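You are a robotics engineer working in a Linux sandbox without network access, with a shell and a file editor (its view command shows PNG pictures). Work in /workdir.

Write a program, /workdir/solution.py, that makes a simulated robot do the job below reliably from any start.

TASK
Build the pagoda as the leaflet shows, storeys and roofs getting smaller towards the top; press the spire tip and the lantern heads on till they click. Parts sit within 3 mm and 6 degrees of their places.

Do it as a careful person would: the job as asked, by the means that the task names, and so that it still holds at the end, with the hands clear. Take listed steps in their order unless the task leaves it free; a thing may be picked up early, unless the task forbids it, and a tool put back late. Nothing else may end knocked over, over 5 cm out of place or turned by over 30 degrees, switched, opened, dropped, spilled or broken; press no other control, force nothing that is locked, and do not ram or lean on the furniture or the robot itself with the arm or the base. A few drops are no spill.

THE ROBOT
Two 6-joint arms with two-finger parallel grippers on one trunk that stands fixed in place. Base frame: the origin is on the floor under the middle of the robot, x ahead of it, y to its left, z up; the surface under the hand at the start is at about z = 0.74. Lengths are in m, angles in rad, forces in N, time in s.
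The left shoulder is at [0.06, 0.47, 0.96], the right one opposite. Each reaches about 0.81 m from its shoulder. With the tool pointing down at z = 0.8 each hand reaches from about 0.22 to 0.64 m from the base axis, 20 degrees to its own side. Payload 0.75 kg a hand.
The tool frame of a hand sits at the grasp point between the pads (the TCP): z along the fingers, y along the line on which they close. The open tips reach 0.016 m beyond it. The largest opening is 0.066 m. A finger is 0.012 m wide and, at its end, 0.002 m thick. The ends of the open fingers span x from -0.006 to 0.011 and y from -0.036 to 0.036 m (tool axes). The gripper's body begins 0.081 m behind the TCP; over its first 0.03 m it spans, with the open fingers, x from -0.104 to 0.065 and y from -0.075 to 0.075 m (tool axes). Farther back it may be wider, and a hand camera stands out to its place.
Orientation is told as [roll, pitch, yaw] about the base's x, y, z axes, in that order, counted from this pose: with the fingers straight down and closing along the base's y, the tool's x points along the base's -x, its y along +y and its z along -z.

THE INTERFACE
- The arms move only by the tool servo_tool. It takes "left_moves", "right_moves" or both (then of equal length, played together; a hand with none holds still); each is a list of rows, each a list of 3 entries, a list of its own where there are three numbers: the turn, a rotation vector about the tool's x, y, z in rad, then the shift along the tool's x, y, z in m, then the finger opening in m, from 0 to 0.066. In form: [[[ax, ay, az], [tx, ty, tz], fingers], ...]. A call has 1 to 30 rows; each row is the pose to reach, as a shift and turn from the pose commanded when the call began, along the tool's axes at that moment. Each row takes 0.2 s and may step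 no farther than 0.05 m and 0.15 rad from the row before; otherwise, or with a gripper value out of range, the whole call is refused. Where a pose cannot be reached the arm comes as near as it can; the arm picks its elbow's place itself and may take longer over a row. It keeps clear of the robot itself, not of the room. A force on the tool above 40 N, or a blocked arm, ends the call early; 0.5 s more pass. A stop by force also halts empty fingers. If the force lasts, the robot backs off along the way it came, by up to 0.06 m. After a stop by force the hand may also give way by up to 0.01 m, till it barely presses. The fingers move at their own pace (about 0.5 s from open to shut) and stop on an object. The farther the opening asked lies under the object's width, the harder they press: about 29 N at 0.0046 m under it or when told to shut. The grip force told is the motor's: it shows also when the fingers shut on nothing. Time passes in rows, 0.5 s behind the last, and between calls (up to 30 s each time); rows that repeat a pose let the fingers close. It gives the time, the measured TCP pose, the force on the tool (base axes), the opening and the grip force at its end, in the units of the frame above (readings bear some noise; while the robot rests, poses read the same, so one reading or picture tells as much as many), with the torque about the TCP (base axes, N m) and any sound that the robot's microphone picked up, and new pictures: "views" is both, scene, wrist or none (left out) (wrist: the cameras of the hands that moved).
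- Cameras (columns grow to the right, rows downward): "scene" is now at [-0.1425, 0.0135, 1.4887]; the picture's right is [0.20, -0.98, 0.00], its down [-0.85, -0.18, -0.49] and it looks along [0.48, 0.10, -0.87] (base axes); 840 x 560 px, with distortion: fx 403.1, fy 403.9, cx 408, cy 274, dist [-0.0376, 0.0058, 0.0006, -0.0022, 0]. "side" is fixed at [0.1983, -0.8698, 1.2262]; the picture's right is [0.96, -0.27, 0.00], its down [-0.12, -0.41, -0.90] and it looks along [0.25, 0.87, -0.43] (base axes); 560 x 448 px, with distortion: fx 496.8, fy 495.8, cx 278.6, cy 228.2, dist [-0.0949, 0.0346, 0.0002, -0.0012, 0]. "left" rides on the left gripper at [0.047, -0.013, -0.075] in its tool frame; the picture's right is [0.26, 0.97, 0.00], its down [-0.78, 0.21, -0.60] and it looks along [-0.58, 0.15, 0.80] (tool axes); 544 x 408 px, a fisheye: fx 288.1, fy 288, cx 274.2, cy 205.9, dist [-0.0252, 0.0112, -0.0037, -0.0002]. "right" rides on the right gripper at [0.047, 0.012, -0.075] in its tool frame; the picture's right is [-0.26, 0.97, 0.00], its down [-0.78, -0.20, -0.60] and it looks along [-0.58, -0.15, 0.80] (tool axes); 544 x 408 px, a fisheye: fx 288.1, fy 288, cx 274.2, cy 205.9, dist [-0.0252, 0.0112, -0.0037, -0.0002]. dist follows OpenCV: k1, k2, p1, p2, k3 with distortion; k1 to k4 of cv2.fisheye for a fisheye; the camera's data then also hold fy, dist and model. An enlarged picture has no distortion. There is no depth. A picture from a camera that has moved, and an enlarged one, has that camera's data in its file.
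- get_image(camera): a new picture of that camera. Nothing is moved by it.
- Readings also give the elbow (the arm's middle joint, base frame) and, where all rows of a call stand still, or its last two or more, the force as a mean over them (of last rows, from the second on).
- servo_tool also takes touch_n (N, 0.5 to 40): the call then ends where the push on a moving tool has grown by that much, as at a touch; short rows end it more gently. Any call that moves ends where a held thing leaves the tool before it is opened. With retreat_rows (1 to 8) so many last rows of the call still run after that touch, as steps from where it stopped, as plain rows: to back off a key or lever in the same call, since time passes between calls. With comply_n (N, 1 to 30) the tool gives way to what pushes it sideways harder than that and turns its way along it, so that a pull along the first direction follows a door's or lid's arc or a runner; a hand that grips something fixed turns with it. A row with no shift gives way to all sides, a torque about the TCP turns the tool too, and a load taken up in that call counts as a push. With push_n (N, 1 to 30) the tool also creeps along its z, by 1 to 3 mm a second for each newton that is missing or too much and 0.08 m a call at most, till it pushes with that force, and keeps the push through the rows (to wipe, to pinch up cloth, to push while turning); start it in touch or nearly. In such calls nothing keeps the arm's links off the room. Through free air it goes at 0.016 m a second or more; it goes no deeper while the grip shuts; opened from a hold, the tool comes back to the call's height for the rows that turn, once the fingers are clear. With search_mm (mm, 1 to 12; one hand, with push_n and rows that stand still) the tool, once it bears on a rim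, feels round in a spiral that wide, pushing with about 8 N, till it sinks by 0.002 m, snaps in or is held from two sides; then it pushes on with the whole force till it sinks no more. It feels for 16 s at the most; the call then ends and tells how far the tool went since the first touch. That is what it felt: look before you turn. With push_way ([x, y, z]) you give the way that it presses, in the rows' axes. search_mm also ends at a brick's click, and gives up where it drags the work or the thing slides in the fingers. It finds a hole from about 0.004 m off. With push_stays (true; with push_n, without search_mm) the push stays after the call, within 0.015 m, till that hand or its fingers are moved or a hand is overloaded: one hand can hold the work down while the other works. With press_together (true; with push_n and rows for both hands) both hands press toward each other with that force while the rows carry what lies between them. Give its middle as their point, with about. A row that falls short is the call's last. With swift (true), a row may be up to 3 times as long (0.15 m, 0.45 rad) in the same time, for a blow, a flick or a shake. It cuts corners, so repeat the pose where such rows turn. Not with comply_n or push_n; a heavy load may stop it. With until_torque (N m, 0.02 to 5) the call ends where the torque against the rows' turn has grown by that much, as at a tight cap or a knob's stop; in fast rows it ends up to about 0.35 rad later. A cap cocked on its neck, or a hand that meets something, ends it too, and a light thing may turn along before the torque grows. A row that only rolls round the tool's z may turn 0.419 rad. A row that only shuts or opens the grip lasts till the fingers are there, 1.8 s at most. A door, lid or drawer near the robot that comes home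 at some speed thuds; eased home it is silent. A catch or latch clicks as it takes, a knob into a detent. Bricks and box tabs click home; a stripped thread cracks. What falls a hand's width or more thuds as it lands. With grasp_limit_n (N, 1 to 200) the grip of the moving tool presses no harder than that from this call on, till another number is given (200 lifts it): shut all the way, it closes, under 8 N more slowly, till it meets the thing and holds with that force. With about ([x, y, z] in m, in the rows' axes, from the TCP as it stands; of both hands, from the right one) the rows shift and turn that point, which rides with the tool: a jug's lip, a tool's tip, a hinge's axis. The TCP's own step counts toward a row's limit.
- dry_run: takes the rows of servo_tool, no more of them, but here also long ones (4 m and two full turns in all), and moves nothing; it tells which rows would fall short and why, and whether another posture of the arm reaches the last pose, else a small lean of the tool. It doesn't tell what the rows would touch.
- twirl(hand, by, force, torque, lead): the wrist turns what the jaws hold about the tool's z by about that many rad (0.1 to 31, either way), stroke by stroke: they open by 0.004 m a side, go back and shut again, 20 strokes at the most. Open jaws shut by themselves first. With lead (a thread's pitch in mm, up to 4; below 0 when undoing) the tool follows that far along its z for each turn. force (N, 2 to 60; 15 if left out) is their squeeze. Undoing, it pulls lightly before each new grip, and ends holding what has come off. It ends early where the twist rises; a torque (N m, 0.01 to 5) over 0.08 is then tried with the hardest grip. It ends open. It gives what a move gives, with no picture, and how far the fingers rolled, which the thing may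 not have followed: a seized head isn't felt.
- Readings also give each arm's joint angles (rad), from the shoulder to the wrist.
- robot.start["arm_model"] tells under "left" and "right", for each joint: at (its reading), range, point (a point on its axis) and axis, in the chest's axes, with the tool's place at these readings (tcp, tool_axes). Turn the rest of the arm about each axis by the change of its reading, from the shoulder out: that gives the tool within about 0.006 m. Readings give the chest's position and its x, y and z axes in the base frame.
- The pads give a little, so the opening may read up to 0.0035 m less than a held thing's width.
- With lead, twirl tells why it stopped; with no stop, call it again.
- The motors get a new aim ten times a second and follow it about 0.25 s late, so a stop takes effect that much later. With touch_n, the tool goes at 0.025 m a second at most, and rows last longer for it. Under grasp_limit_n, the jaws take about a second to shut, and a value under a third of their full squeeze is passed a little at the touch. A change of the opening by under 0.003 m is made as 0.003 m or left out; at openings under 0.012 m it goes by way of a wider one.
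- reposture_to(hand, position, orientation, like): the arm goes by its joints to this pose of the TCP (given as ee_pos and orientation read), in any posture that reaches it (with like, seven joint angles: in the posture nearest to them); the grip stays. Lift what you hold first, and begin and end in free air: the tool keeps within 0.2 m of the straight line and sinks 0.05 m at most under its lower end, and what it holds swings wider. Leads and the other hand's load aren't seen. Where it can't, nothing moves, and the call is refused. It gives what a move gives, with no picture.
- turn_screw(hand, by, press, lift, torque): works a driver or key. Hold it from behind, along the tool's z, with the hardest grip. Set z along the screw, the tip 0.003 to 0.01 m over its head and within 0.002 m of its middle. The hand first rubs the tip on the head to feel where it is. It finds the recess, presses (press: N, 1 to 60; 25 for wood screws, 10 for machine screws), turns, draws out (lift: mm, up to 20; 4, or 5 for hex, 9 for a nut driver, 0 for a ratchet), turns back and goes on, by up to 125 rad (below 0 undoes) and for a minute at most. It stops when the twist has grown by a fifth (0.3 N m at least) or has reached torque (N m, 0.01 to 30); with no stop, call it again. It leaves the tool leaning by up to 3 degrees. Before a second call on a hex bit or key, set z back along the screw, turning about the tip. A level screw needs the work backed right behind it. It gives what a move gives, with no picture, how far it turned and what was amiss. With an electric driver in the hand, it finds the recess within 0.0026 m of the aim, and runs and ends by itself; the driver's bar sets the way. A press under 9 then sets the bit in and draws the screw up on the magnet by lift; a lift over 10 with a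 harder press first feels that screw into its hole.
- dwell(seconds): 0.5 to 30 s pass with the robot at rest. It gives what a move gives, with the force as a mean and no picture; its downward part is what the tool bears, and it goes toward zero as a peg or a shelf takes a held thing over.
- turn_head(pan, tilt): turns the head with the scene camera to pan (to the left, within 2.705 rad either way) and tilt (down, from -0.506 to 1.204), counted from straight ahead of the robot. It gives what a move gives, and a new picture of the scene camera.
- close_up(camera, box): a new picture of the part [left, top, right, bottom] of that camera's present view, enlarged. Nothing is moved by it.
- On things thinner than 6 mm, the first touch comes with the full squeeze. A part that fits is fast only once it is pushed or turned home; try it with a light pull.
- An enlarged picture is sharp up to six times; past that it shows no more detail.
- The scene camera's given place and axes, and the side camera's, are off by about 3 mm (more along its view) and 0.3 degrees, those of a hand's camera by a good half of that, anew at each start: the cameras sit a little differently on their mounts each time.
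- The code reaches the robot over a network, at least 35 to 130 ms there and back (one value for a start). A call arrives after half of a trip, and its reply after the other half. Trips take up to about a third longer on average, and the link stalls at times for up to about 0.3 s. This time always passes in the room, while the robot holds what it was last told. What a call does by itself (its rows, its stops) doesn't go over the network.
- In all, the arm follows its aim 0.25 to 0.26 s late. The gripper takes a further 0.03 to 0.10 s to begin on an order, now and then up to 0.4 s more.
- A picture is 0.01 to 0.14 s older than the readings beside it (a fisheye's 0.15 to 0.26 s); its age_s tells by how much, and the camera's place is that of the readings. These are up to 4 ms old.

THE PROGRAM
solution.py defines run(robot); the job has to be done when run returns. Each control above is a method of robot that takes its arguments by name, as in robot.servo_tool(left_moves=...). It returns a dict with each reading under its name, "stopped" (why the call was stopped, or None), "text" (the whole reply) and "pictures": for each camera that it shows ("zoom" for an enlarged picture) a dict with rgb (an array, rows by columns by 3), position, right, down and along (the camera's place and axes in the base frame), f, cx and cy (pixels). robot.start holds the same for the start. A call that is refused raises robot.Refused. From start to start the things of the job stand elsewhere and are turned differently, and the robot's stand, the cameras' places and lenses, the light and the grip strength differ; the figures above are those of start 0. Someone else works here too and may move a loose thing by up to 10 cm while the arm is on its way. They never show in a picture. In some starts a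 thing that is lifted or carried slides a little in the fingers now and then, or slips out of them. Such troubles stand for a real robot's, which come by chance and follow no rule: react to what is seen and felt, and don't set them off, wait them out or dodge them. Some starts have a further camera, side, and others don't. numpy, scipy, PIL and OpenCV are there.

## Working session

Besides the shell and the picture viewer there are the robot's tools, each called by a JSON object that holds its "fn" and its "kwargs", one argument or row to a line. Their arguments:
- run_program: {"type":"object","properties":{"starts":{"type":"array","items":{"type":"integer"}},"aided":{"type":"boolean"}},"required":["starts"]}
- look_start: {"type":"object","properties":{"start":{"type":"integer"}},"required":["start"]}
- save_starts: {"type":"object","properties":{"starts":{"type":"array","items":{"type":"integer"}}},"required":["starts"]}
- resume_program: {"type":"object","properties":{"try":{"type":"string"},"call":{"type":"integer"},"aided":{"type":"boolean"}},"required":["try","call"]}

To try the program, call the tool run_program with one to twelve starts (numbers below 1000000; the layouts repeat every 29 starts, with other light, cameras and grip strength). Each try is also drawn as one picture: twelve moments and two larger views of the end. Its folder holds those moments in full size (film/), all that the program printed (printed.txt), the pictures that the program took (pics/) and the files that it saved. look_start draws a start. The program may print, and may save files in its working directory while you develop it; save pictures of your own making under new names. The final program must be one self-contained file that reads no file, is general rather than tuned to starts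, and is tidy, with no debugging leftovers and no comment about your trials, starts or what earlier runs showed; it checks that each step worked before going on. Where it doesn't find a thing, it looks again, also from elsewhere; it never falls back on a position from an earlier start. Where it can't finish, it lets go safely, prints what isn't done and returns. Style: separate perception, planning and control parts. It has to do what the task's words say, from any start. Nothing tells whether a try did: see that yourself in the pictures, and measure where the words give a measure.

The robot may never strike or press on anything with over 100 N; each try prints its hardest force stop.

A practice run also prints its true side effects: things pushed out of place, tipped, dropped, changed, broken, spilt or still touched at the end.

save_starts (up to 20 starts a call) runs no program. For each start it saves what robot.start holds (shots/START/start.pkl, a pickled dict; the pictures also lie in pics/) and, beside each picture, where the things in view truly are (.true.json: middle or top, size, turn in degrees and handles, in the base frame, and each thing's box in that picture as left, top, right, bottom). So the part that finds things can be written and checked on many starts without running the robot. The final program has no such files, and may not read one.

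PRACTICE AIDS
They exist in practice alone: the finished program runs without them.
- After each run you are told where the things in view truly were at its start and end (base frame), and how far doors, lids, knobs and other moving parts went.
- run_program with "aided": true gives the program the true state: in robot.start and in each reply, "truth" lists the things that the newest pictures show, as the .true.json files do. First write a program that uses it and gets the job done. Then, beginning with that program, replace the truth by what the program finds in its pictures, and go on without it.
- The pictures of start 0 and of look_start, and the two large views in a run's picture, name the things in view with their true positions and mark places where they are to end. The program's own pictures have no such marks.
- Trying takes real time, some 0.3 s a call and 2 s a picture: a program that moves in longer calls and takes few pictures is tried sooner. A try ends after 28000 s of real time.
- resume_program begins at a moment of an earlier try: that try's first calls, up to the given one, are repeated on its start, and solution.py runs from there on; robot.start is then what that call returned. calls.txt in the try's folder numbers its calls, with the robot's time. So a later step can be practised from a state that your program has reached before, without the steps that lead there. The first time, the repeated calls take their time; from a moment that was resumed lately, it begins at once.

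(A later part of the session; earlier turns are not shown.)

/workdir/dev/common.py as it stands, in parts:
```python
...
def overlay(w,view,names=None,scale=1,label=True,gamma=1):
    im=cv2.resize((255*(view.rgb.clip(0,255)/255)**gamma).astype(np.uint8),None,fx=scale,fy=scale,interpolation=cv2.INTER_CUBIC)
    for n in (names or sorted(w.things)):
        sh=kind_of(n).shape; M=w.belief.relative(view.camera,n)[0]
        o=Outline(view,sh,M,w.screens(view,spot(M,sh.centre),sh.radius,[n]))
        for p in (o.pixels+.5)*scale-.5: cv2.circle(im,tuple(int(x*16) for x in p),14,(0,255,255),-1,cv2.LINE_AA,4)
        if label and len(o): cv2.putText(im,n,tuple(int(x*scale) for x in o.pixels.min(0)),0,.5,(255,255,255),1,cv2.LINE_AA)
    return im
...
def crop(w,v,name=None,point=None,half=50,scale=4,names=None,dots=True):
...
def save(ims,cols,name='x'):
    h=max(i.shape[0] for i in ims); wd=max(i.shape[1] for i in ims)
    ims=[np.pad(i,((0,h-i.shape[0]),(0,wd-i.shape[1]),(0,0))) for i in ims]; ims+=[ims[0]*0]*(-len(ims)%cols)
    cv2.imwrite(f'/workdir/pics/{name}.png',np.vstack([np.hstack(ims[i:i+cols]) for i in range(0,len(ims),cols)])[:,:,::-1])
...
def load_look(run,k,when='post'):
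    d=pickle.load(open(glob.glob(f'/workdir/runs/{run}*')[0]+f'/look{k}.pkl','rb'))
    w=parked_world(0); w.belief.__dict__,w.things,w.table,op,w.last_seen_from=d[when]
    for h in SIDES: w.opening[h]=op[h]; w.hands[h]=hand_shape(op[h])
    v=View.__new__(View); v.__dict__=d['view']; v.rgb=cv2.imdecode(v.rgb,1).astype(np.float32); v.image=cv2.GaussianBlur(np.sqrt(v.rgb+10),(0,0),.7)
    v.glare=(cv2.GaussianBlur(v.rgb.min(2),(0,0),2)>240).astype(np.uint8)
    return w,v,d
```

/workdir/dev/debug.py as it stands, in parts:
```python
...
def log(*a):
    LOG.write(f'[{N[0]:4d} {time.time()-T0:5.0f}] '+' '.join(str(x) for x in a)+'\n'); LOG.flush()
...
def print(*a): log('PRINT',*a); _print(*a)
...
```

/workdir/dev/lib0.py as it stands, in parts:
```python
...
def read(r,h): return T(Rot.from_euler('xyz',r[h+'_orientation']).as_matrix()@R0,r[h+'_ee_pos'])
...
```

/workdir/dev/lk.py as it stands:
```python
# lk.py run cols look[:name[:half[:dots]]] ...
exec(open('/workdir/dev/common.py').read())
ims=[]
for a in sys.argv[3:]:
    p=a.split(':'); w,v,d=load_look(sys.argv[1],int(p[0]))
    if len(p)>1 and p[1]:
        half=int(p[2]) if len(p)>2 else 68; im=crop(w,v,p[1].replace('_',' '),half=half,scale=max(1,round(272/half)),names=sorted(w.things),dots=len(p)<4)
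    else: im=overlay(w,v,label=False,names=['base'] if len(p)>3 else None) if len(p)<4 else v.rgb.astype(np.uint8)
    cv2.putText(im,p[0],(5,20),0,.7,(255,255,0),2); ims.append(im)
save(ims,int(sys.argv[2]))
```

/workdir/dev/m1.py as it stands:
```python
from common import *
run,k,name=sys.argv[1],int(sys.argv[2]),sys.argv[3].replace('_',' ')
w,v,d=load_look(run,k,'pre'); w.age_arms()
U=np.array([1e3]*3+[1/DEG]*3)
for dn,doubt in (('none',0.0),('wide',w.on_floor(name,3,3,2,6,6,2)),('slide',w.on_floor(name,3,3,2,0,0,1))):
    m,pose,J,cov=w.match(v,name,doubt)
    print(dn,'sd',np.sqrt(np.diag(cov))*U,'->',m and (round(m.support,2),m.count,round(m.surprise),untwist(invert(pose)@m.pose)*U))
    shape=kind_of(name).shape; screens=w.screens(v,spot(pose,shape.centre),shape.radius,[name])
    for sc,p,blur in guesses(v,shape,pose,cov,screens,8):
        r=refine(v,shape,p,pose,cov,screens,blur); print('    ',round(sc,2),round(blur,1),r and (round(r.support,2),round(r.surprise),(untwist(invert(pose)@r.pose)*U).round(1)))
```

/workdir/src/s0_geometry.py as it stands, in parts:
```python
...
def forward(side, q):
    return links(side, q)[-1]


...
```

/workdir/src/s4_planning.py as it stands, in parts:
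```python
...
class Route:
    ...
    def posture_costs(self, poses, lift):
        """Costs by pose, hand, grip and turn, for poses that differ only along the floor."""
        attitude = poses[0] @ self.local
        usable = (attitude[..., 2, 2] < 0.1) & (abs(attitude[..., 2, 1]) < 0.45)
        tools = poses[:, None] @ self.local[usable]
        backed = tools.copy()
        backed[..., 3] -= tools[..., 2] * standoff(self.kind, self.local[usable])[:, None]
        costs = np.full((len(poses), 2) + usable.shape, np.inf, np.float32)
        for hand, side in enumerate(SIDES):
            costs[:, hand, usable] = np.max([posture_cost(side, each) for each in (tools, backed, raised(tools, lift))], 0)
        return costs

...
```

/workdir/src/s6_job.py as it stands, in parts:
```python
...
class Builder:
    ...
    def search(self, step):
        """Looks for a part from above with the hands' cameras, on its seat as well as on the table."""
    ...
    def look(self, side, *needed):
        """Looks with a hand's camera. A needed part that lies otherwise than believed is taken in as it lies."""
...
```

```bash
cd /workdir; python -W ignore dev/lk.py 031_start0 4 213 215 216 217 218 219 220:tip:34 222
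```

```text
(no output)
```

View /workdir/pics/x.png

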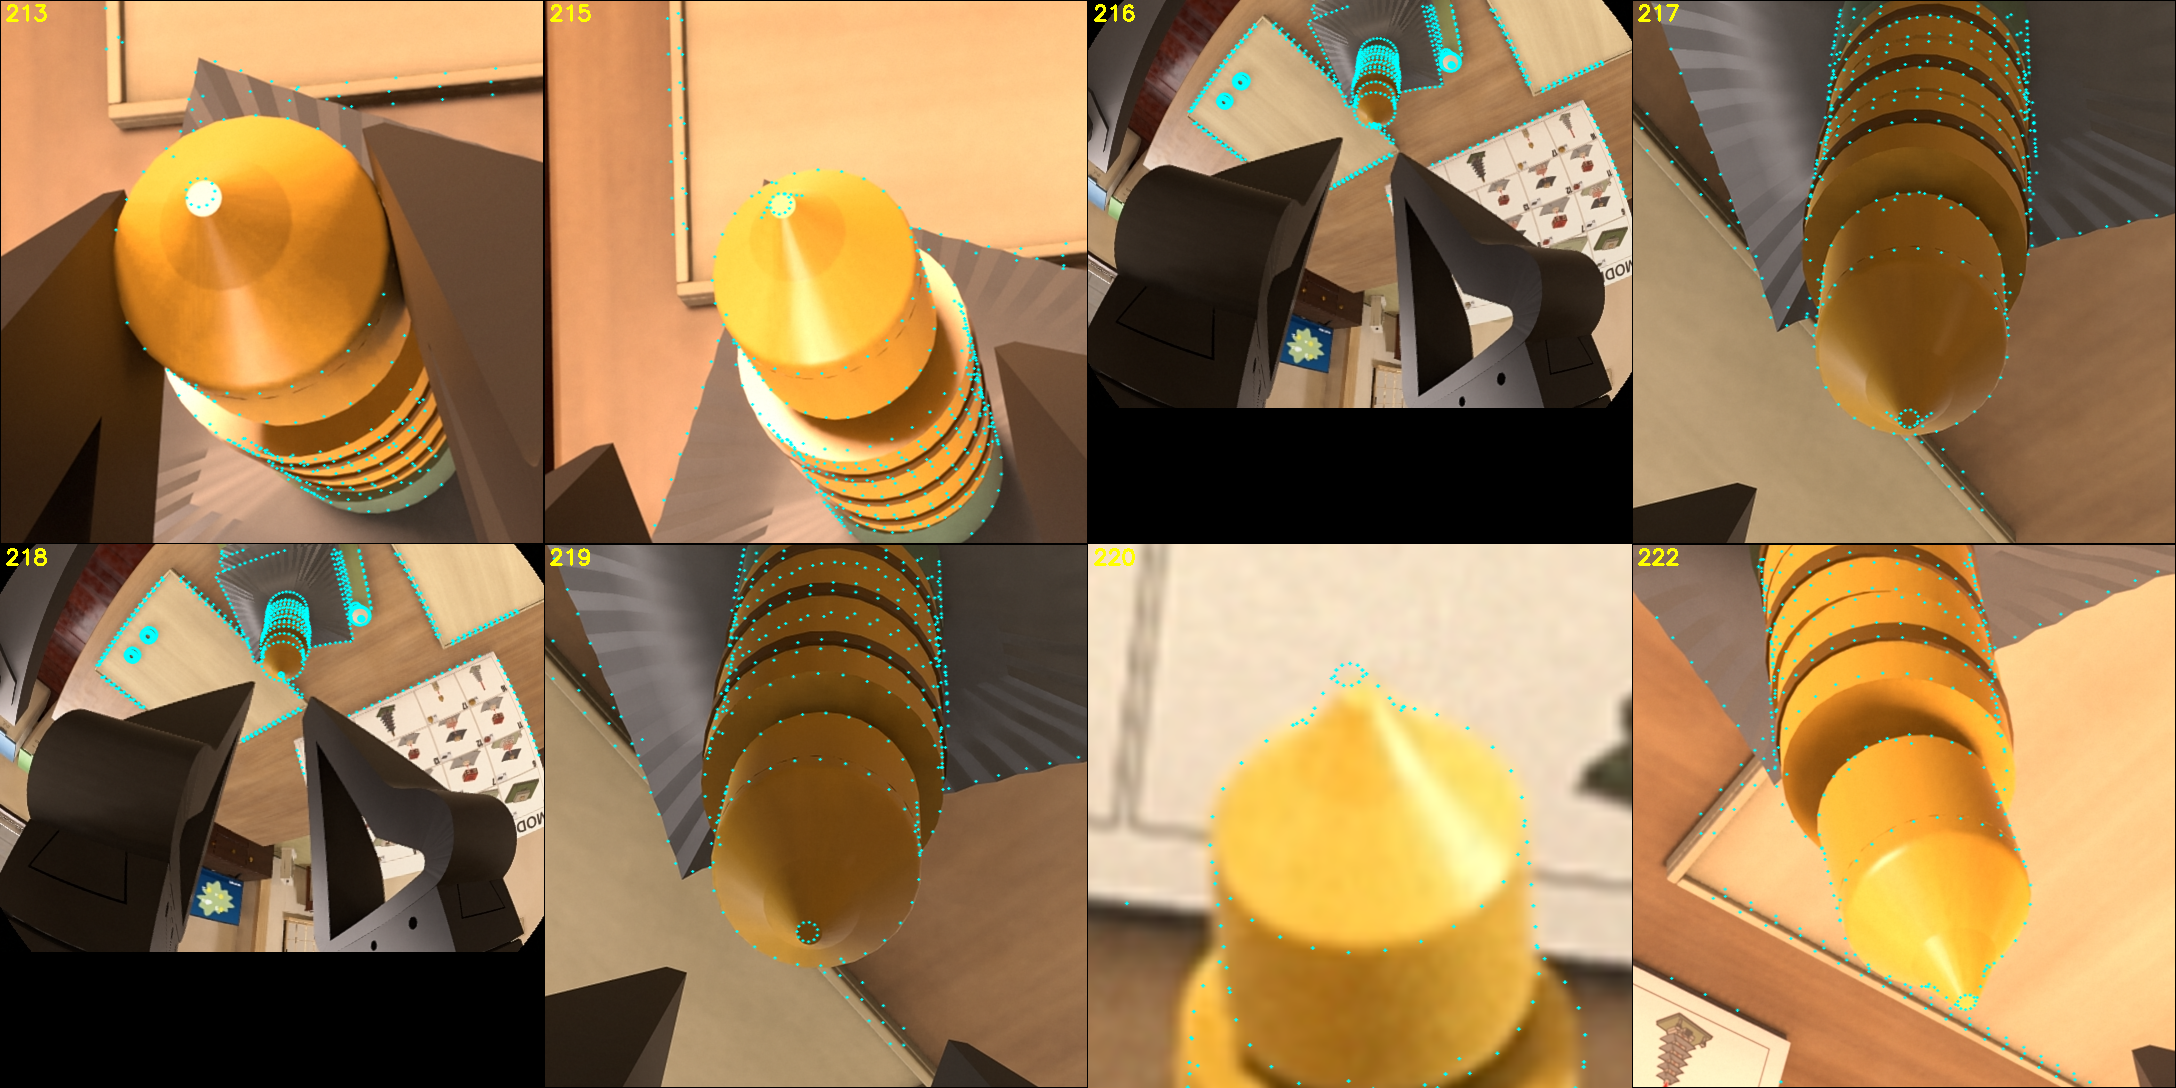

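```bash
cd /workdir; cat > dev/pr.py <<'EOF'
exec(open('/workdir/dev/common.py').read())
import re
for d in sorted(glob.glob('/workdir/runs/03[0-9]*')):
    if not re.search(sys.argv[1],d) or not os.path.exists(d+'/calls.pkl'): continue
    C={c['n']:c for c in pickle.load(open(d+'/calls.pkl','rb'))}; part=None; out=[]
    for l in open(d+'/log.txt'):
        if m:=re.search(r'PRESS (.*)',l): part=m[1]
        elif 'MOUNT' in l: part=None
        elif part and ' press w' in l:
            n=int(l[1:5]); c=C.get(n); T=forward(c['side'],c['q']); F=[int(x) for x in re.findall(r'\](-?\d+)',l)]
            out.append(f"{part[0]}{c['side'][0]} y{np.degrees(np.arcsin(T[2,0])):.0f} x{np.degrees(np.arcsin(T[2,1])):.0f} F{max(F or [0])}"+('*' if '*' in l else ''))
    print(d[-12:],' | '.join(out))
EOF
python dev/pr.py .
```

```text
s/030_start0 
/030_start10 hl y-2 x-0 F17* | hl y-2 x1 F16* | hl y-1 x2 F19* | hl y-1 x3 F17*
/030_start11 hl y-14 x2 F16* | hl y-0 x1 F17*
/030_start13 hl y-0 x-6 F19* | hr y3 x-3 F14
s/030_start4 hl y-2 x-2 F16*
s/030_start6 tl y-15 x5 F3 | tl y20 x-1 F18*
s/030_start7 hl y-2 x1 F16* | hl y-2 x3 F15*
s/030_start9 
s/031_start0 hr y3 x-3 F18* | tl y-14 x1 F3 | tr y-27 x-7 F3 | tl y-14 x1 F3 | tr y-28 x-7 F2 | tl y14 x-2 F10 | tl y-14 x1 F6 | tl y-29 x2 F4 | tl y14 x-3 F3 | tr y26 x6 F3
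s/031_start1 hl y-14 x2 F22* | hl y2 x2 F18* | hl y-1 x3 F17* | tl y-13 x2 F4 | tl y-12 x3 F9* | tl y-12 x-1 F7*
/031_start12 hl y2 x1 F17* | hl y-1 x3 F20*
/031_start13 hl y-0 x-5 F21*
/031_start15 tl y1 x1 F9
s/031_start3 hl y1 x1 F17* | tl y-1 x-1 F23*
s/031_start4 hl y-17 x-0 F15* | tl y1 x1 F25*
s/031_start8 hl y12 x-0 F26* | hl y0 x-4 F17*
```

```bash
cd /workdir; echo == 12; awk '/MOUNT roof 5/{f=1} f' runs/031_start12/log.txt | grep -v "approach" | head -22 | cut -c1-260; echo == 3; awk '/post 2/&&/PICK|MOUNT|ENTER|RECONS|Trouble|PUT/' runs/031_start3/log.txt | head -24 | cut -c1-200
```

```text
== 12
[ 608  1527] MOUNT roof 5 left [444. 236. 979.] lean0 o35 q[-0.54  0.32  1.4  -0.01  1.41  1.03]
[ 610  1536]   look113 left f288 0.8s x1: storey 5 0.81/132/1.7/s2, roof 5 0.80/127/0.2/s1, roof 4 0.62/60/0.5/s1, parts tray 0.70/76/1.6/s2, ring 3 NO, ring 2 NO, base 0.58/16/0.4/s0  
[ 611  1538]   look114 left f918 0.3s x1: storey 5 0.92/132/0.4/s4, roof 4 0.86/31/0.4/s2, parts tray 0.62/15/0.4/s1  
[ 613  1549]   look115 left f288 2.6s x4: roof 5 0.76/128/0.1/s0, head 2 0.71/118/1.6/s7, roof 3 NO, roof 4 0.40/24/0.4/s1, roof 2 NO, parts tray 0.64/143/1.1/s5, roof 1 0.61/20/0.6/s2, base 0.49/35/8.8/s5, ring 3 NO, spire 0.59/57/1.4/s0, leaflet 0.49/17/0.2/
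[ 620  1565]   lower [-0.4 0.1 -4.3]6 [-0.3 0.2 -4.3]6 [0.2 0.0 -3.8]9 tilt [0.2 -0.1 -0.3]
[ 622  1573]   look116 left f288 3.4s x4: roof 5 0.78/128/0.1/s0, head 2 NO, roof 4 NO, roof 3 NO, parts tray 0.55/146/0.2/s0, roof 2 NO, roof 1 NO, base 0.57/23/3.2/s1, ring 3 NO, spire 0.61/59/4.2/s1, leaflet 0.56/17/0.1/s0  
[ 627  1586]   lower [-0.3 0.4 -4.2]5 [-0.9 0.9 -4.1]9 tilt [0.2 0.1 0.1]
[ 629  1595]   look117 left f288 3.3s x4: roof 5 0.77/128/0.2/s2, head 2 NO, roof 4 NO, roof 3 NO, parts tray 0.54/147/0.2/s0, roof 2 NO, roof 1 NO, base 0.66/26/7.5/s3, ring 3 NO, spire 0.63/59/3.9/s2, leaflet 0.57/17/0.1/s0  
[ 634  1608]   lower [-0.4 0.5 -4.3]4 [-0.5 1.4 -3.9]10 tilt [0.4 0.2 -0.4]
[ 636  1619]   look118 left f288 3.6s x4: roof 5 0.82/128/0.3/s3, head 2 NO, roof 4 0.65/37/11.7/s17, roof 3 NO, parts tray 0.55/156/0.1/s0, roof 2 NO, ring 3 NO, base NO, spire 0.60/57/7.0/s1, roof 1 NO, leaflet 0.54/17/0.1/s0  
[ 641  1630]   lower [-0.1 -0.1 -3.0]3 [-0.3 0.1 0.6]2 tilt [0.0 -0.1 -0.1]
[ 645  1643]   lower [0.8 0.8 -2.4]0 [-1.0 -0.1 -2.2]2 [-1.2 -0.4 -2.2]6 [-0.8 0.1 -1.2]9 tilt [0.3 0.4 -0.2]
[ 648  1664] REPLY None ['heard: thud']
[ 649  1670]   look119 left f288 3.8s x4: roof 5 NO, roof 4 NO, roof 3 NO, head 2 NO, roof 2 0.45/27/0.5/s1, parts tray 0.57/189/0.4/s2, roof 1 0.53/29/0.4/s1, base NO, ring 3 0.45/116/0.6/s0, stairs NO, spire 0.61/61/2.1/s3, tip NO, leaflet 0.45/17/0.2/s0 MIS
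[ 649  1672] PRINT Trouble: the roof 5 isn't on its seat.
[ 649  1672] RECOVER
[ 659  1697]   look120 scene f1545 3.6s x4: parts tray 0.87/472/0.1/s0, roof tray 0.93/264/0.4/s2, base NO, storey 5 NO, head 1 NO, head 2 NO, ring 1 0.89/116/2.0/s0, ring 2 0.86/116/2.3/s0, ring 3 0.89/116/3.6/s0, tip 0.71/98/7.1/s1, stairs NO, roof 4 NO, spi
[ 659  1701]   look121 scene f1545 3.0s x4: parts tray 0.87/472/0.1/s0, roof tray 0.93/264/0.4/s2, base NO, roof 4 NO, ring 1 0.89/116/2.0/s0, ring 2 0.86/116/2.3/s0, ring 3 0.89/116/3.6/s0, tip 0.71/98/7.1/s1, post 2 NO, post 1 NO, spire 0.85/53/11.9/s0, roof
[ 659  1706]   look122 scene f1545 2.5s x4: parts tray 0.87/472/0.1/s0, roof tray 0.93/264/0.4/s1, base NO, storey 4 NO, ring 1 0.89/116/2.0/s0, ring 2 0.86/116/2.3/s0, ring 3 0.89/116/3.5/s0, tip 0.70/98/7.0/s1, roof 3 NO, spire 0.85/53/11.4/s0, roof 2 NO, ro
[ 659  1709]   look123 scene f1545 2.0s x4: parts tray 0.87/472/0.1/s0, roof tray 0.93/264/0.3/s1, base NO, roof 3 NO, ring 1 0.89/116/2.0/s0, ring 2 0.87/116/2.3/s0, ring 3 0.89/116/3.5/s0, tip 0.70/98/7.2/s1, spire 0.85/53/11.3/s0, roof 2 NO, roof 1 NO, leaf
[ 659  1711]   look124 scene f1545 2.0s x4: parts tray 0.87/472/0.1/s0, roof tray 0.93/264/0.3/s1, base NO, storey 3 NO, ring 1 0.89/116/2.0/s0, ring 2 0.86/116/2.3/s0, ring 3 0.89/116/3.5/s0, tip 0.70/98/7.0/s1, roof 2 NO, spire 0.85/53/11.3/s0, leaflet 0.67/
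[ 659  1713]   look125 scene f1545 1.4s x4: parts tray 0.87/472/0.1/s0, roof tray 0.93/264/0.3/s1, base NO, roof 2 NO, ring 1 0.89/116/2.0/s0, ring 2 0.86/116/2.3/s0, ring 3 0.89/116/3.5/s0, tip 0.70/98/7.1/s1, spire 0.85/53/11.1/s0, leaflet 0.67/58/0.5/s1, ro
== 3
[ 111   336] PICK post 2 right [ 385. -154.  779.] lean30 o23 q[ 0.94  0.82  1.34 -0.41  1.34 -0.73]
[ 113   347] PRINT Trouble: the post 2 isn't as it was.
[ 126   416]   ENTER post 2 right [755 695 746] tilt 90 0.57
[ 126   417] PRINT Trouble: no grip brings the post 2 to its seat.
[ 139   486]   ENTER post 2 left [767 643 748] tilt 106 0.70
[ 139   487] PRINT Trouble: no grip brings the post 2 to its seat.
[ 154   575]   ENTER post 2 left [848 342 746] tilt 90 0.59
[ 154   576] PRINT Trouble: no grip brings the post 2 to its seat.
[ 169   679]   ENTER post 2 left [787 387 746] tilt 90 0.75
[ 169   679] PRINT Trouble: no grip brings the post 2 to its seat.
[ 179   725]   ENTER post 2 scene [349 110 776] tilt 90 0.21
[ 179   727] PICK post 2 left [345. 125. 782.] lean47 o36 q[-0.76  0.49  2.26 -2.53  0.47  0.06]
[ 182   753] PRINT Trouble: the post 2 isn't as it was.
[ 195   837]   ENTER post 2 left [399 -188 752] tilt 90 0.64
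[ 195   837]   ENTER post 2 left [394 -175 752] tilt 98 0.82
[ 195   837]   RECONSIDERED post 2 left [394 -175 752] tilt 90 -> 98 0.82
[ 197   912] PICK post 2 right [ 397. -183.  764.] lean8 o36 q[0.64 0.61 1.74 0.2  0.77 1.65]
[ 200   924]   ENTER post 2 right [391 -168 762] tilt 156 0.64
[ 200   924]   RECONSIDERED post 2 right [391 -168 762] tilt 98 -> 156 0.64
[ 200   924] PRINT Trouble: the post 2 isn't as it was.
[ 213   993]   ENTER post 2 right [543 239 760] tilt 116 0.57
[ 215  1053] PICK post 2 left [547. 251. 769.] lean26 o23 q[-0.26  0.91  1.17 -0.49  1.15 -1.25]
[ 218  1064] PRINT Trouble: the post 2 isn't as it was.
[ 228  1095]   ENTER post 2 scene [400 110 776] tilt 90 0.46
```

```bash
cd /workdir; awk '/PICK post 2/{f=1} f' runs/031_start3/log.txt | grep look | head -4 | cut -c1-200;  awk '/PICK post 2/{f=1} f' runs/031_start3/log.txt | grep -E "^\[ (19[0-9]|200) " | grep look | cut -c1-200; cat > /tmp/v.py <<'EOF'
exec(open('/workdir/dev/common.py').read())
ims=[]
for k,pt,half,sc in eval(sys.argv[2]):
    w,v,d=load_look(sys.argv[1],k)
    ims.append(crop(w,v,point=pt,half=half,scale=sc) if pt else overlay(w,v))
    cv2.putText(ims[-1],str(k),(5,20),0,.7,(255,255,0),2)
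save(ims,int(sys.argv[3]))
EOF
python -W ignore /tmp/v.py 031_start3 "[(1,(.39,-.16,.76),136,2),(19,None,0,0),(20,(.39,-.16,.76),136,2)]" 3
```

```text
[ 113   346]   look20 right f288 1.3s x4: parts tray 0.78/220/0.4/s0, ring 3 0.84/113/0.6/s0, post 2 NO, storey 1 0.86/127/1.2/s1, spire 0.69/59/0.8/s0, ring 2 0.80/42/0.2/s0 MISSING {'post 2'}
[ 123   366]   look21 scene f1527 0.6s x1: parts tray 0.89/522/0.4/s1, base 0.85/325/0.1/s0, roof tray 0.91/230/0.3/s0, roof 5 0.92/166/1.5/s0, storey 2 0.96/144/0.2/s0, roof 2 0.92/140/1.1/s1, roof 4
[ 126   399]   look22 right f288 0.6s x1: parts tray 0.83/425/0.4/s0, base 0.78/256/0.4/s1, ring 2 0.80/113/0.7/s0, head 2 0.58/133/1.0/s0, storey 2 0.89/114/0.2/s0, post 1 0.66/77/0.5/s0, ring 1 0.64
[ 136   447]   look23 scene f1530 0.6s x1: parts tray 0.90/522/0.4/s1, base 0.85/324/0.1/s0, roof tray 0.93/230/0.2/s0, roof 5 0.92/166/1.1/s0, storey 2 0.96/144/0.1/s0, roof 2 0.92/140/1.0/s0, roof 4
[ 192   774]   look33 scene f1527 0.6s x1: parts tray 0.89/523/0.2/s0, base 0.86/325/0.2/s0, roof tray 0.91/230/0.2/s0, roof 5 0.92/166/1.1/s0, storey 2 0.96/144/0.0/s0, roof 2 0.92/140/1.0/s0, roof 4
[ 195   817]   look34 left f288 2.5s x4: base 0.82/238/0.7/s1, parts tray 0.64/390/0.8/s1, post 1 0.56/72/1.5/s1, stairs 0.73/73/0.0/s0, ring 2 0.60/113/0.1/s0, storey 2 0.76/144/0.3/s0, ring 1 0.58/1
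[ 200   924]   look35 right f288 1.4s x4: parts tray 0.92/133/1.6/s1, head 2 0.49/131/0.5/s0, ring 3 0.87/113/0.6/s0, post 2 NO, ring 1 0.92/61/0.2/s1 MISSING {'post 2'}
```

```bash
cd /workdir; grep -E "PICK|PUT_|MOUNT" runs/031_start3/log.txt | head -6 | cut -c1-120; python -W ignore /tmp/v.py 031_start3 "[(1,(.39,-.16,.76),136,2),(20,None,0,0),(21,(.39,-.16,.76),136,2),(22,None,0,0),(34,None,0,0),(35,None,0,0)]" 3
```

```text
[  13    96] PICK stairs right [364. -50. 779.] lean0 o43 q[ 0.94  0.8   1.29 -0.    1.06  0.23]
[  29   144] PUT_DOWN stairs right [291.  39. 773.] lean0 o43 q[ 1.15  0.96  0.99 -0.    1.2   1.67]
[  42   183] PICK stairs left [292.  40. 773.] lean0 o43 q[-1.08  0.72  1.46  0.    0.96 -0.56]
[  55   209] MOUNT stairs left [403.  83. 779.] lean0 o43 q[-0.85  0.8   1.29  0.    1.06  0.54]
[  78   265] PICK post 1 right [ 315. -158.  781.] lean15 o23 q[0.87 0.63 1.64 0.03 1.13 0.07]
[  90   291] MOUNT post 1 right [344.  36. 782.] lean16 o23 q[ 1.13  0.91  1.09 -0.26  1.   -2.08]
```

View /workdir/pics/x.png

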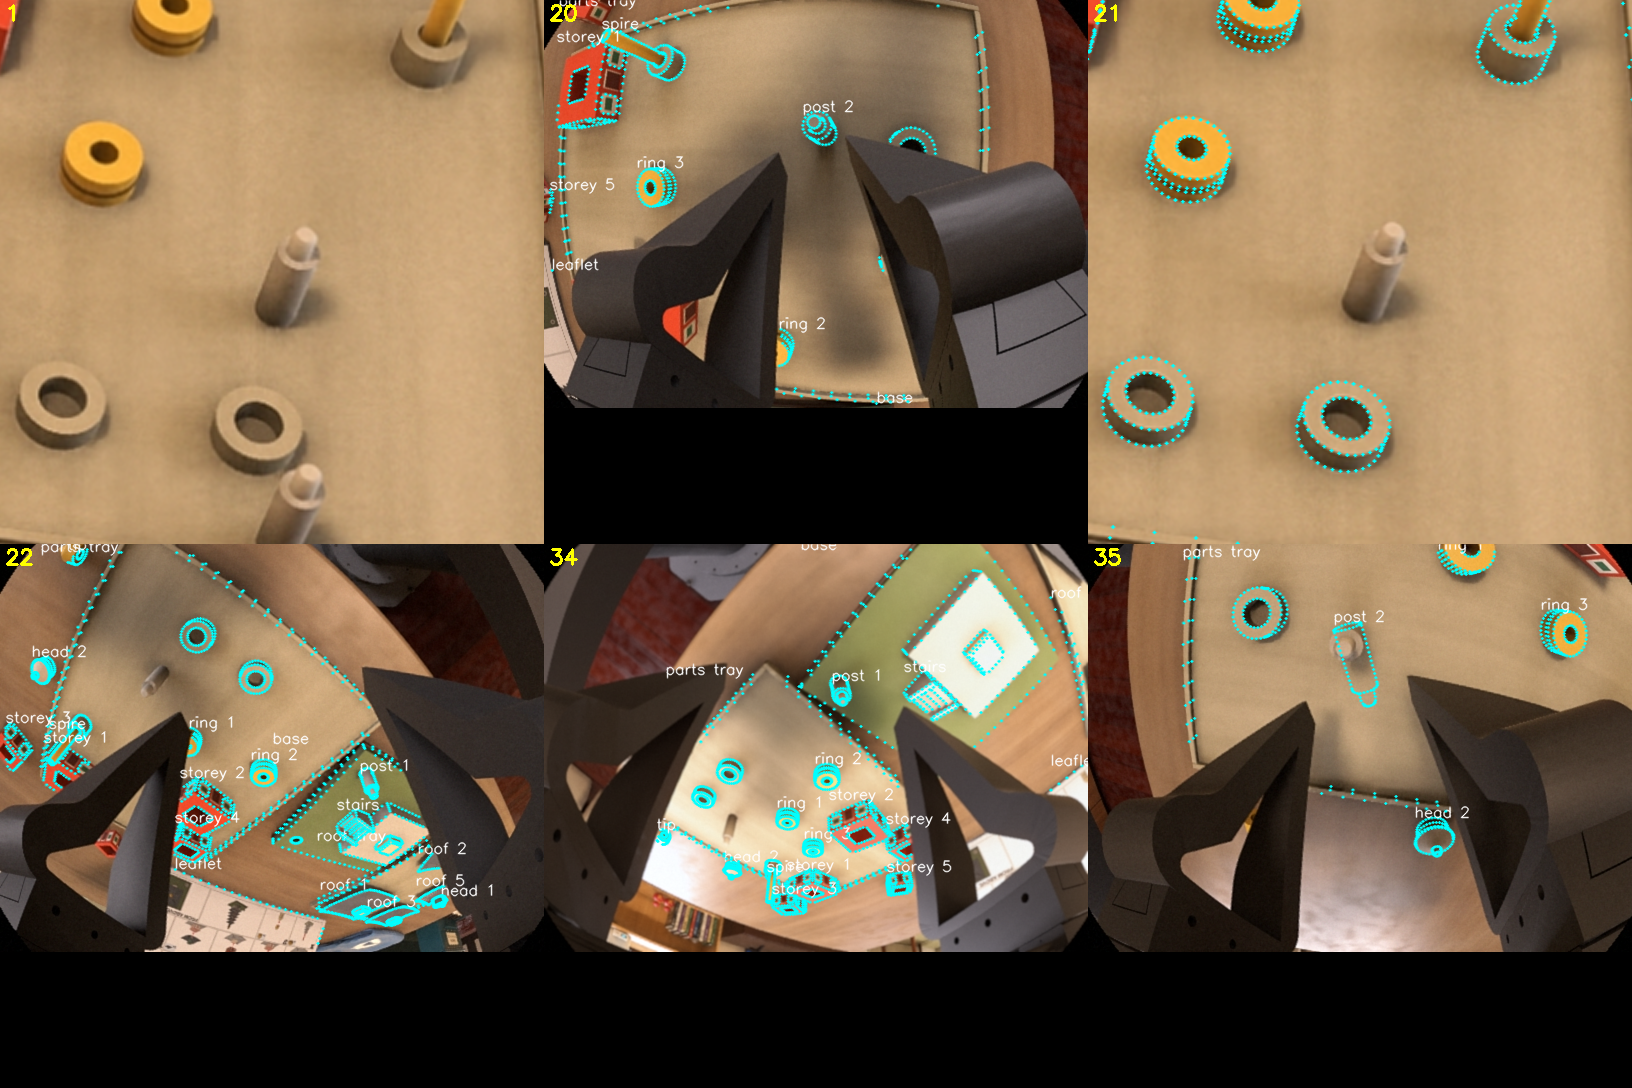

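```bash
cd /workdir; python -W ignore dev/lk.py 031_start15 4 170 172 174 176; cd dev; python -W ignore m1.py 031_start3 20 post_2 | sed 's/np.float32//g;s/array//g' | head -5; grep -h -A1 "PICK post" ../runs/0{29,30,31}_*/log.txt | grep -o "post [12] [0-9.]*/[0-9]*" | awk '{print $3}' | sort | tr '\n' ' '
```

```text
none sd [1.388 1.307 2.129 0.372 0.386 5.012] -> ((0.36), 92, 1, ([-0.378,  0.983, -0.274,  0.064, -0.144,  0.005]))
     0.36 1.0 ((0.36), 1, ([-0.4,  1. , -0.3,  0.1, -0.1,  0. ]))
     0.28 1.0 ((0.36), 1, ([-0.4,  1. , -0.3,  0.1, -0.1,  0. ]))
     0.21 1.0 ((0.36), 1, ([-0.4,  1. , -0.3,  0.1, -0.1,  0. ]))
     0.18 1.0 ((0.22), 2, ([ 1. , -1.6, -1.4, -0. ,  0. , -0. ]))
0.41/94 0.44/94 0.44/95 0.48/56 0.50/77 0.53/94 0.56/95 0.57/56 0.57/94 0.57/94 0.58/91 0.58/93 0.60/70 0.60/94 0.61/52 0.61/56 0.61/93 0.62/20 0.62/57 0.62/91 0.62/92 0.62/94 0.63/56 0.63/74 0.64/57 0.65/56 0.65/57 0.65/57 0.65/91 0.65/92 0.65/93 0.66/91 0.66/93 0.67/21 0.67/54 0.67/95 0.68/55 0.68/90 0.68/91 0.68/95 0.69/55 0.69/77 0.69/96 0.71/91 0.71/91 0.71/93 0.72/56 0.72/79 0.73/57 0.74/92 0.74/92 0.74/92 0.74/92 0.75/13 0.76/92 0.77/93 0.78/27 0.78/81 0.78/92 0.79/92 0.79/93 0.79/94 0.79/95 0.80/91 0.81/46 0.83/95 0.94/13 0.95/18 
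```

View /workdir/pics/x.png

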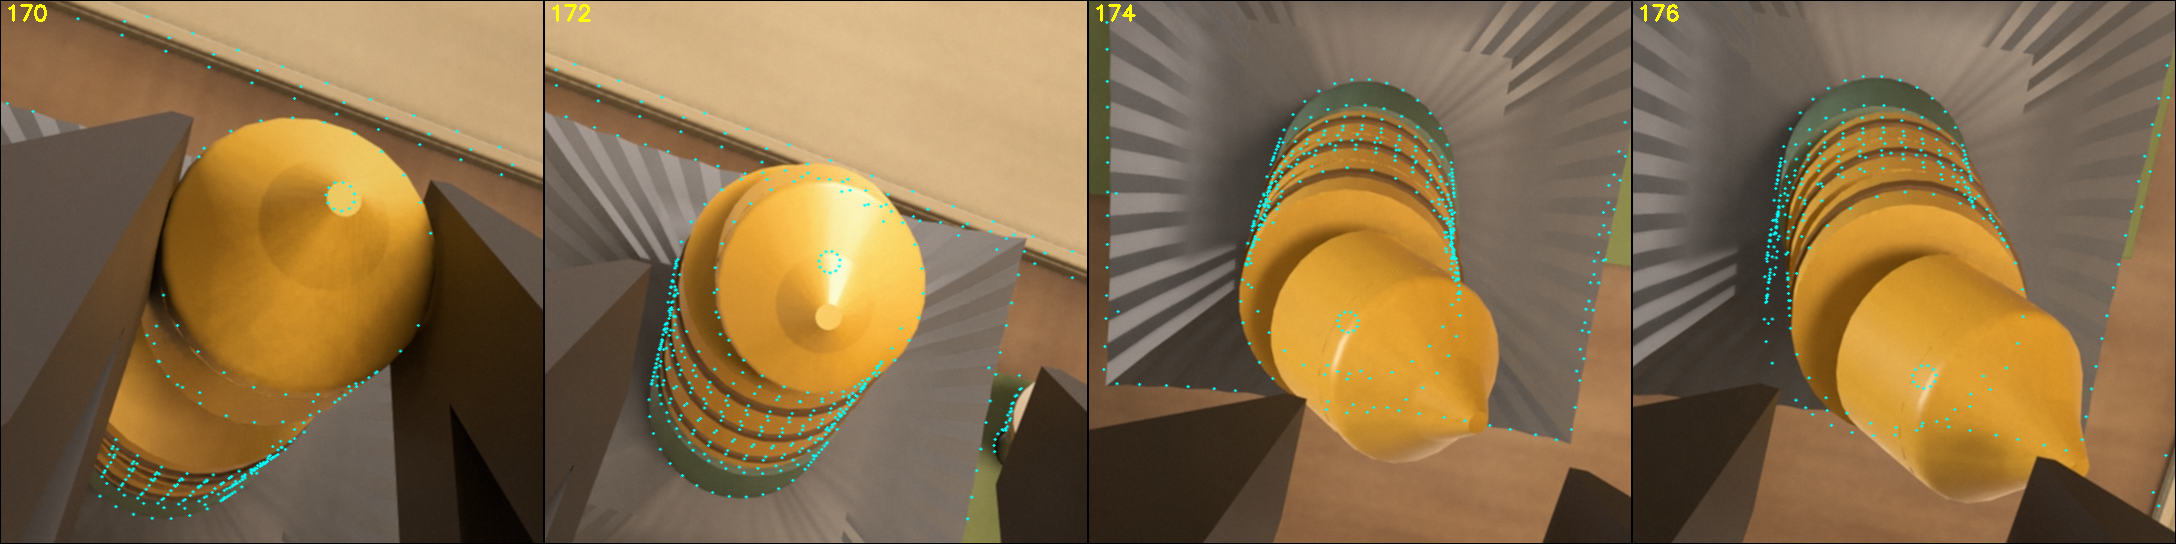

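```bash
cd /workdir; cat > dev/sup.py <<'EOF'
import glob,re,collections,numpy as np
S=collections.defaultdict(list)
for f in glob.glob('/workdir/runs/0[23][0-9]_*/log.txt'):
    if int(f.split('/')[-2][:3])<26: continue
    part=None
    for l in open(f):
        if m:=re.search(r'PICK (\w+)( \d)?',l): part=m[1]+(m[2] or ''); k=m[1]
        elif re.search('MOUNT|PUT_DOWN|RECOVER|PRESS',l): part=None
        elif part and 'look' in l:
            m=re.search(part+r' ([0-9.]+|NO)',l); S[k].append(0 if not m or m[1]=='NO' else float(m[1]))
for k,v in S.items():
    v=np.array(v); print(k,len(v),'NO',(v==0).sum(),np.sort(v[v>0])[:10],np.median(v))
EOF
python dev/sup.py; cat > dev/cl.py <<'EOF'
# list close-ups of click parts that are off the hand
exec(open('/workdir/dev/common.py').read())
import re
out=[]
for d in sorted(glob.glob('/workdir/runs/03[01]_*')):
    part=None; on=False; L=open(d+'/log.txt').read().split('\n')
    for i,l in enumerate(L):
        if m:=re.search(r'(PRESS|MOUNT) (tip|head \d)',l): part=m[2]; on=m[1]=='PRESS'
        elif re.search('MOUNT|PICK|RECOVER',l): part=None
        elif part and ' press w' in l: on=True
        elif part and on and (m:=re.search(r'look(\d+) \w+ f(\d+)',l)) and int(m[2])>400: out.append((d.split('/')[-1],int(m[1]),part))
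pickle.dump(out,open('/workdir/dev/closeups.pkl','wb')); print(len(out),sum(o[2]=='tip' for o in out))
EOF
python dev/cl.py
```

```text
stairs 212 NO 3 [0.63 0.68 0.69 0.69 0.7  0.7  0.7  0.71 0.71 0.71] 0.78
post 139 NO 17 [0.41 0.44 0.48 0.5  0.53 0.53 0.54 0.54 0.55 0.55] 0.65
head 120 NO 1 [0.42 0.44 0.48 0.48 0.5  0.54 0.59 0.63 0.63 0.64] 0.76
storey 265 NO 3 [0.43 0.82 0.83 0.83 0.85 0.85 0.85 0.85 0.85 0.85] 0.94
roof 170 NO 1 [0.7  0.75 0.75 0.78 0.78 0.78 0.78 0.78 0.79 0.79] 0.86
spire 24 NO 0 [0.72 0.73 0.73 0.76 0.77 0.77 0.77 0.77 0.78 0.79] 0.795
ring 100 NO 0 [0.67 0.71 0.78 0.78 0.8  0.81 0.81 0.82 0.82 0.82] 0.91
tip 57 NO 13 [0.43 0.45 0.45 0.46 0.47 0.48 0.52 0.56 0.56 0.56] 0.59
120 46
```

```bash
cd /workdir; cat dev/fit.py; grep -h -A3 "MOUNT tip" runs/031_start{0,1,4}/log.txt | grep look | cut -c1-130
```

```text
from common import *
def bundle(build,th,obs,widths=(3,2,1.2,.8,.7,.7,.7),prior=None,names=None,verbose=True):
    """obs: list of [view,pose,cov,screens]; poses are updated"""
    th=np.array(th,float); th0=th.copy(); n=len(th); prior=np.full(n,3.) if prior is None else np.array(prior,float)
    pri=[o[1].copy() for o in obs]
    for wd in widths:
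        sh=build(th); shs=[build(th+1e-4*np.eye(n)[k]) for k in range(n)]
        H=np.diag(1/prior**2); g=-(th-th0)/prior**2; back=[]; sup=[]; rms=[]
        for o,p0 in zip(obs,pri):
            v,pose,cov,scr=o; O=Outline(v,sh,pose,scr)
            if len(O)<10: back.append(None); continue
            eye=invert(pose)[:3,3]; P=sh.outline(eye)[0]
            idx=[int(np.flatnonzero((P==p).all(1))[0]) for p in O.points]
            D=np.zeros((len(O),n))
            for k in range(n):
                Q=shs[k].outline(eye)[0]
                if Q.shape==P.shape: D[:,k]=((v.pixels(apply(pose,Q[idx]))-O.pixels)*O.normals).sum(1)/1e-4
            w_=np.maximum(wd,.1*MM*O.scale*wd/.7)
            off,st=O.nearby_edges(v,np.ceil(2.5*w_.max())); b=st**2/(st**2+.06)*np.exp(-(off/w_[:,None])**2/2)
            W=b/(b.sum(1,keepdims=True)+.15)/(w_[:,None])**2; r=(W*off).sum(1); W=W.sum(1)
            J=np.einsum('ni,nij->nj',O.normals,O.motion); K=np.linalg.inv(cov+1e-14*np.eye(6)); e=untwist(invert(p0)@pose)
            A=np.linalg.inv(J.T@(J*W[:,None])+K); B=J.T@(D*W[:,None]); a=J.T@r-K@e
            H+=D.T@(D*W[:,None])-B.T@A@B; g+=D.T@r-B.T@A@a; back.append((A,B,a)); sup.append(O.support(v,O.pixels[None],1).mean())
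        d=np.linalg.solve(H,g)*1.3; th+=d
        for o,bk in zip(obs,back):
            if bk: o[1]=o[1]@twist(1.3*bk[0]@(bk[2]-bk[1]@d/1.3))
    if verbose: print('support',np.round(np.mean(sup),3),' '.join(f'{(names or range(n))[k]}={th[k]:.2f}±{np.linalg.inv(H)[k,k]**.5:.2f}' for k in range(n)))
    return th
def ob(w,v,name,loose=spread(2,2,0,0,0,1),skip=()):
    M=w.belief.relative(v.camera,name)[0]; sh=kind_of(name).shape; A=adjoint(invert(w.pose(name))@shift(*w.pose(name)[:3,3]))
    return [v,M,w.belief.uncertainty(v.camera,name)+A@loose@A.T,w.screens(v,spot(M,sh.centre),sh.radius,[name,*skip])]
[1363  3488]   look210 right f288 0.8s x1: ring 3 0.90/61/4.1/s8, ring 2 0.88/26/1.2/s2, ring 1 0.93/21/0.5/s1, tip 0.74/49/1.3/s0
[1364  3495]   look211 right f1510 1.1s x4: ring 3 0.86/59/0.7/s3, ring 2 NO, roof 5 0.81/23/0.3/s0, tip 0.86/24/0.6/s3, ring 1 0.
[1366  3515]   look212 right f288 2.4s x4: roof 5 0.77/50/0.2/s1, tip 0.74/50/0.8/s1, ring 3 NO, ring 1 0.80/43/0.5/s3, ring 2 NO,
[1051  2833]   look172 right f288 3.6s x4: roof 5 0.71/67/1.1/s4, ring 3 0.49/54/0.9/s3, tip 0.62/51/0.7/s4, ring 1 0.70/40/1.9/s2
[1052  2853]   look173 right f1505 0.6s x2: ring 3 0.85/49/0.7/s8, ring 1 0.60/47/0.5/s1, roof 5 0.66/43/0.6/s4, ring 2 0.65/44/0.
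[1054  2869]   look174 right f288 1.9s x4: ring 3 0.64/60/0.2/s0, roof 5 0.74/55/0.1/s1, ring 1 0.65/53/0.2/s0, tip 0.67/51/2.2/s1
[1169  3335]   look197 left f288 0.8s x1: ring 3 0.84/88/2.5/s3, ring 2 0.70/77/0.7/s1, ring 1 0.62/75/0.8/s1, roof 5 0.72/62/0.6/
[1170  3342]   look198 left f1516 0.3s x1: ring 3 0.85/89/0.6/s2, ring 2 0.71/77/0.9/s1, ring 1 0.75/74/0.1/s0, roof 5 0.70/44/0.1
[1172  3357]   look199 left f288 0.7s x1: roof 5 0.64/53/0.3/s1, tip 0.70/49/0.1/s0, ring 2 0.81/48/0.2/s0, ring 3 0.89/45/0.1/s0,
```

```bash
cd /workdir; cat > /tmp/v2.py <<'EOF'
exec(open('/workdir/dev/common.py').read())
import re
ims=[]
for r in ('031_start0','031_start1','031_start4','030_start7'):
    L=open(f'/workdir/runs/{r}/log.txt').read()
    k=int(re.search(r'PICK tip.*?look(\d+)',L,re.S)[1])+1
    w,v,d=load_look(r,k); ims.append(crop(w,v,'tip',half=45,scale=4))
    w,v,d=load_look(r,1+0); w,v,d=load_look(r,k)
    k=[int(x) for x in re.findall(r'look(\d+) scene',L)][-1]
    w,v,d=load_look(r,k)
    if 'tip' in w.things: ims.append(crop(w,v,'tip',half=36,scale=5))
save(ims,4)
EOF
python -W ignore /tmp/v2.py
```

```text
Traceback (most recent call last):
  File "/tmp/v2.py", line 10, in <module>
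    w,v,d=load_look(r,k)
          ~~~~~~~~~^^^^^
  File "<string>", line 50, in load_look
FileNotFoundError: [Errno 2] No such file or directory: '/workdir/runs/031_start12/look193.pkl'
```

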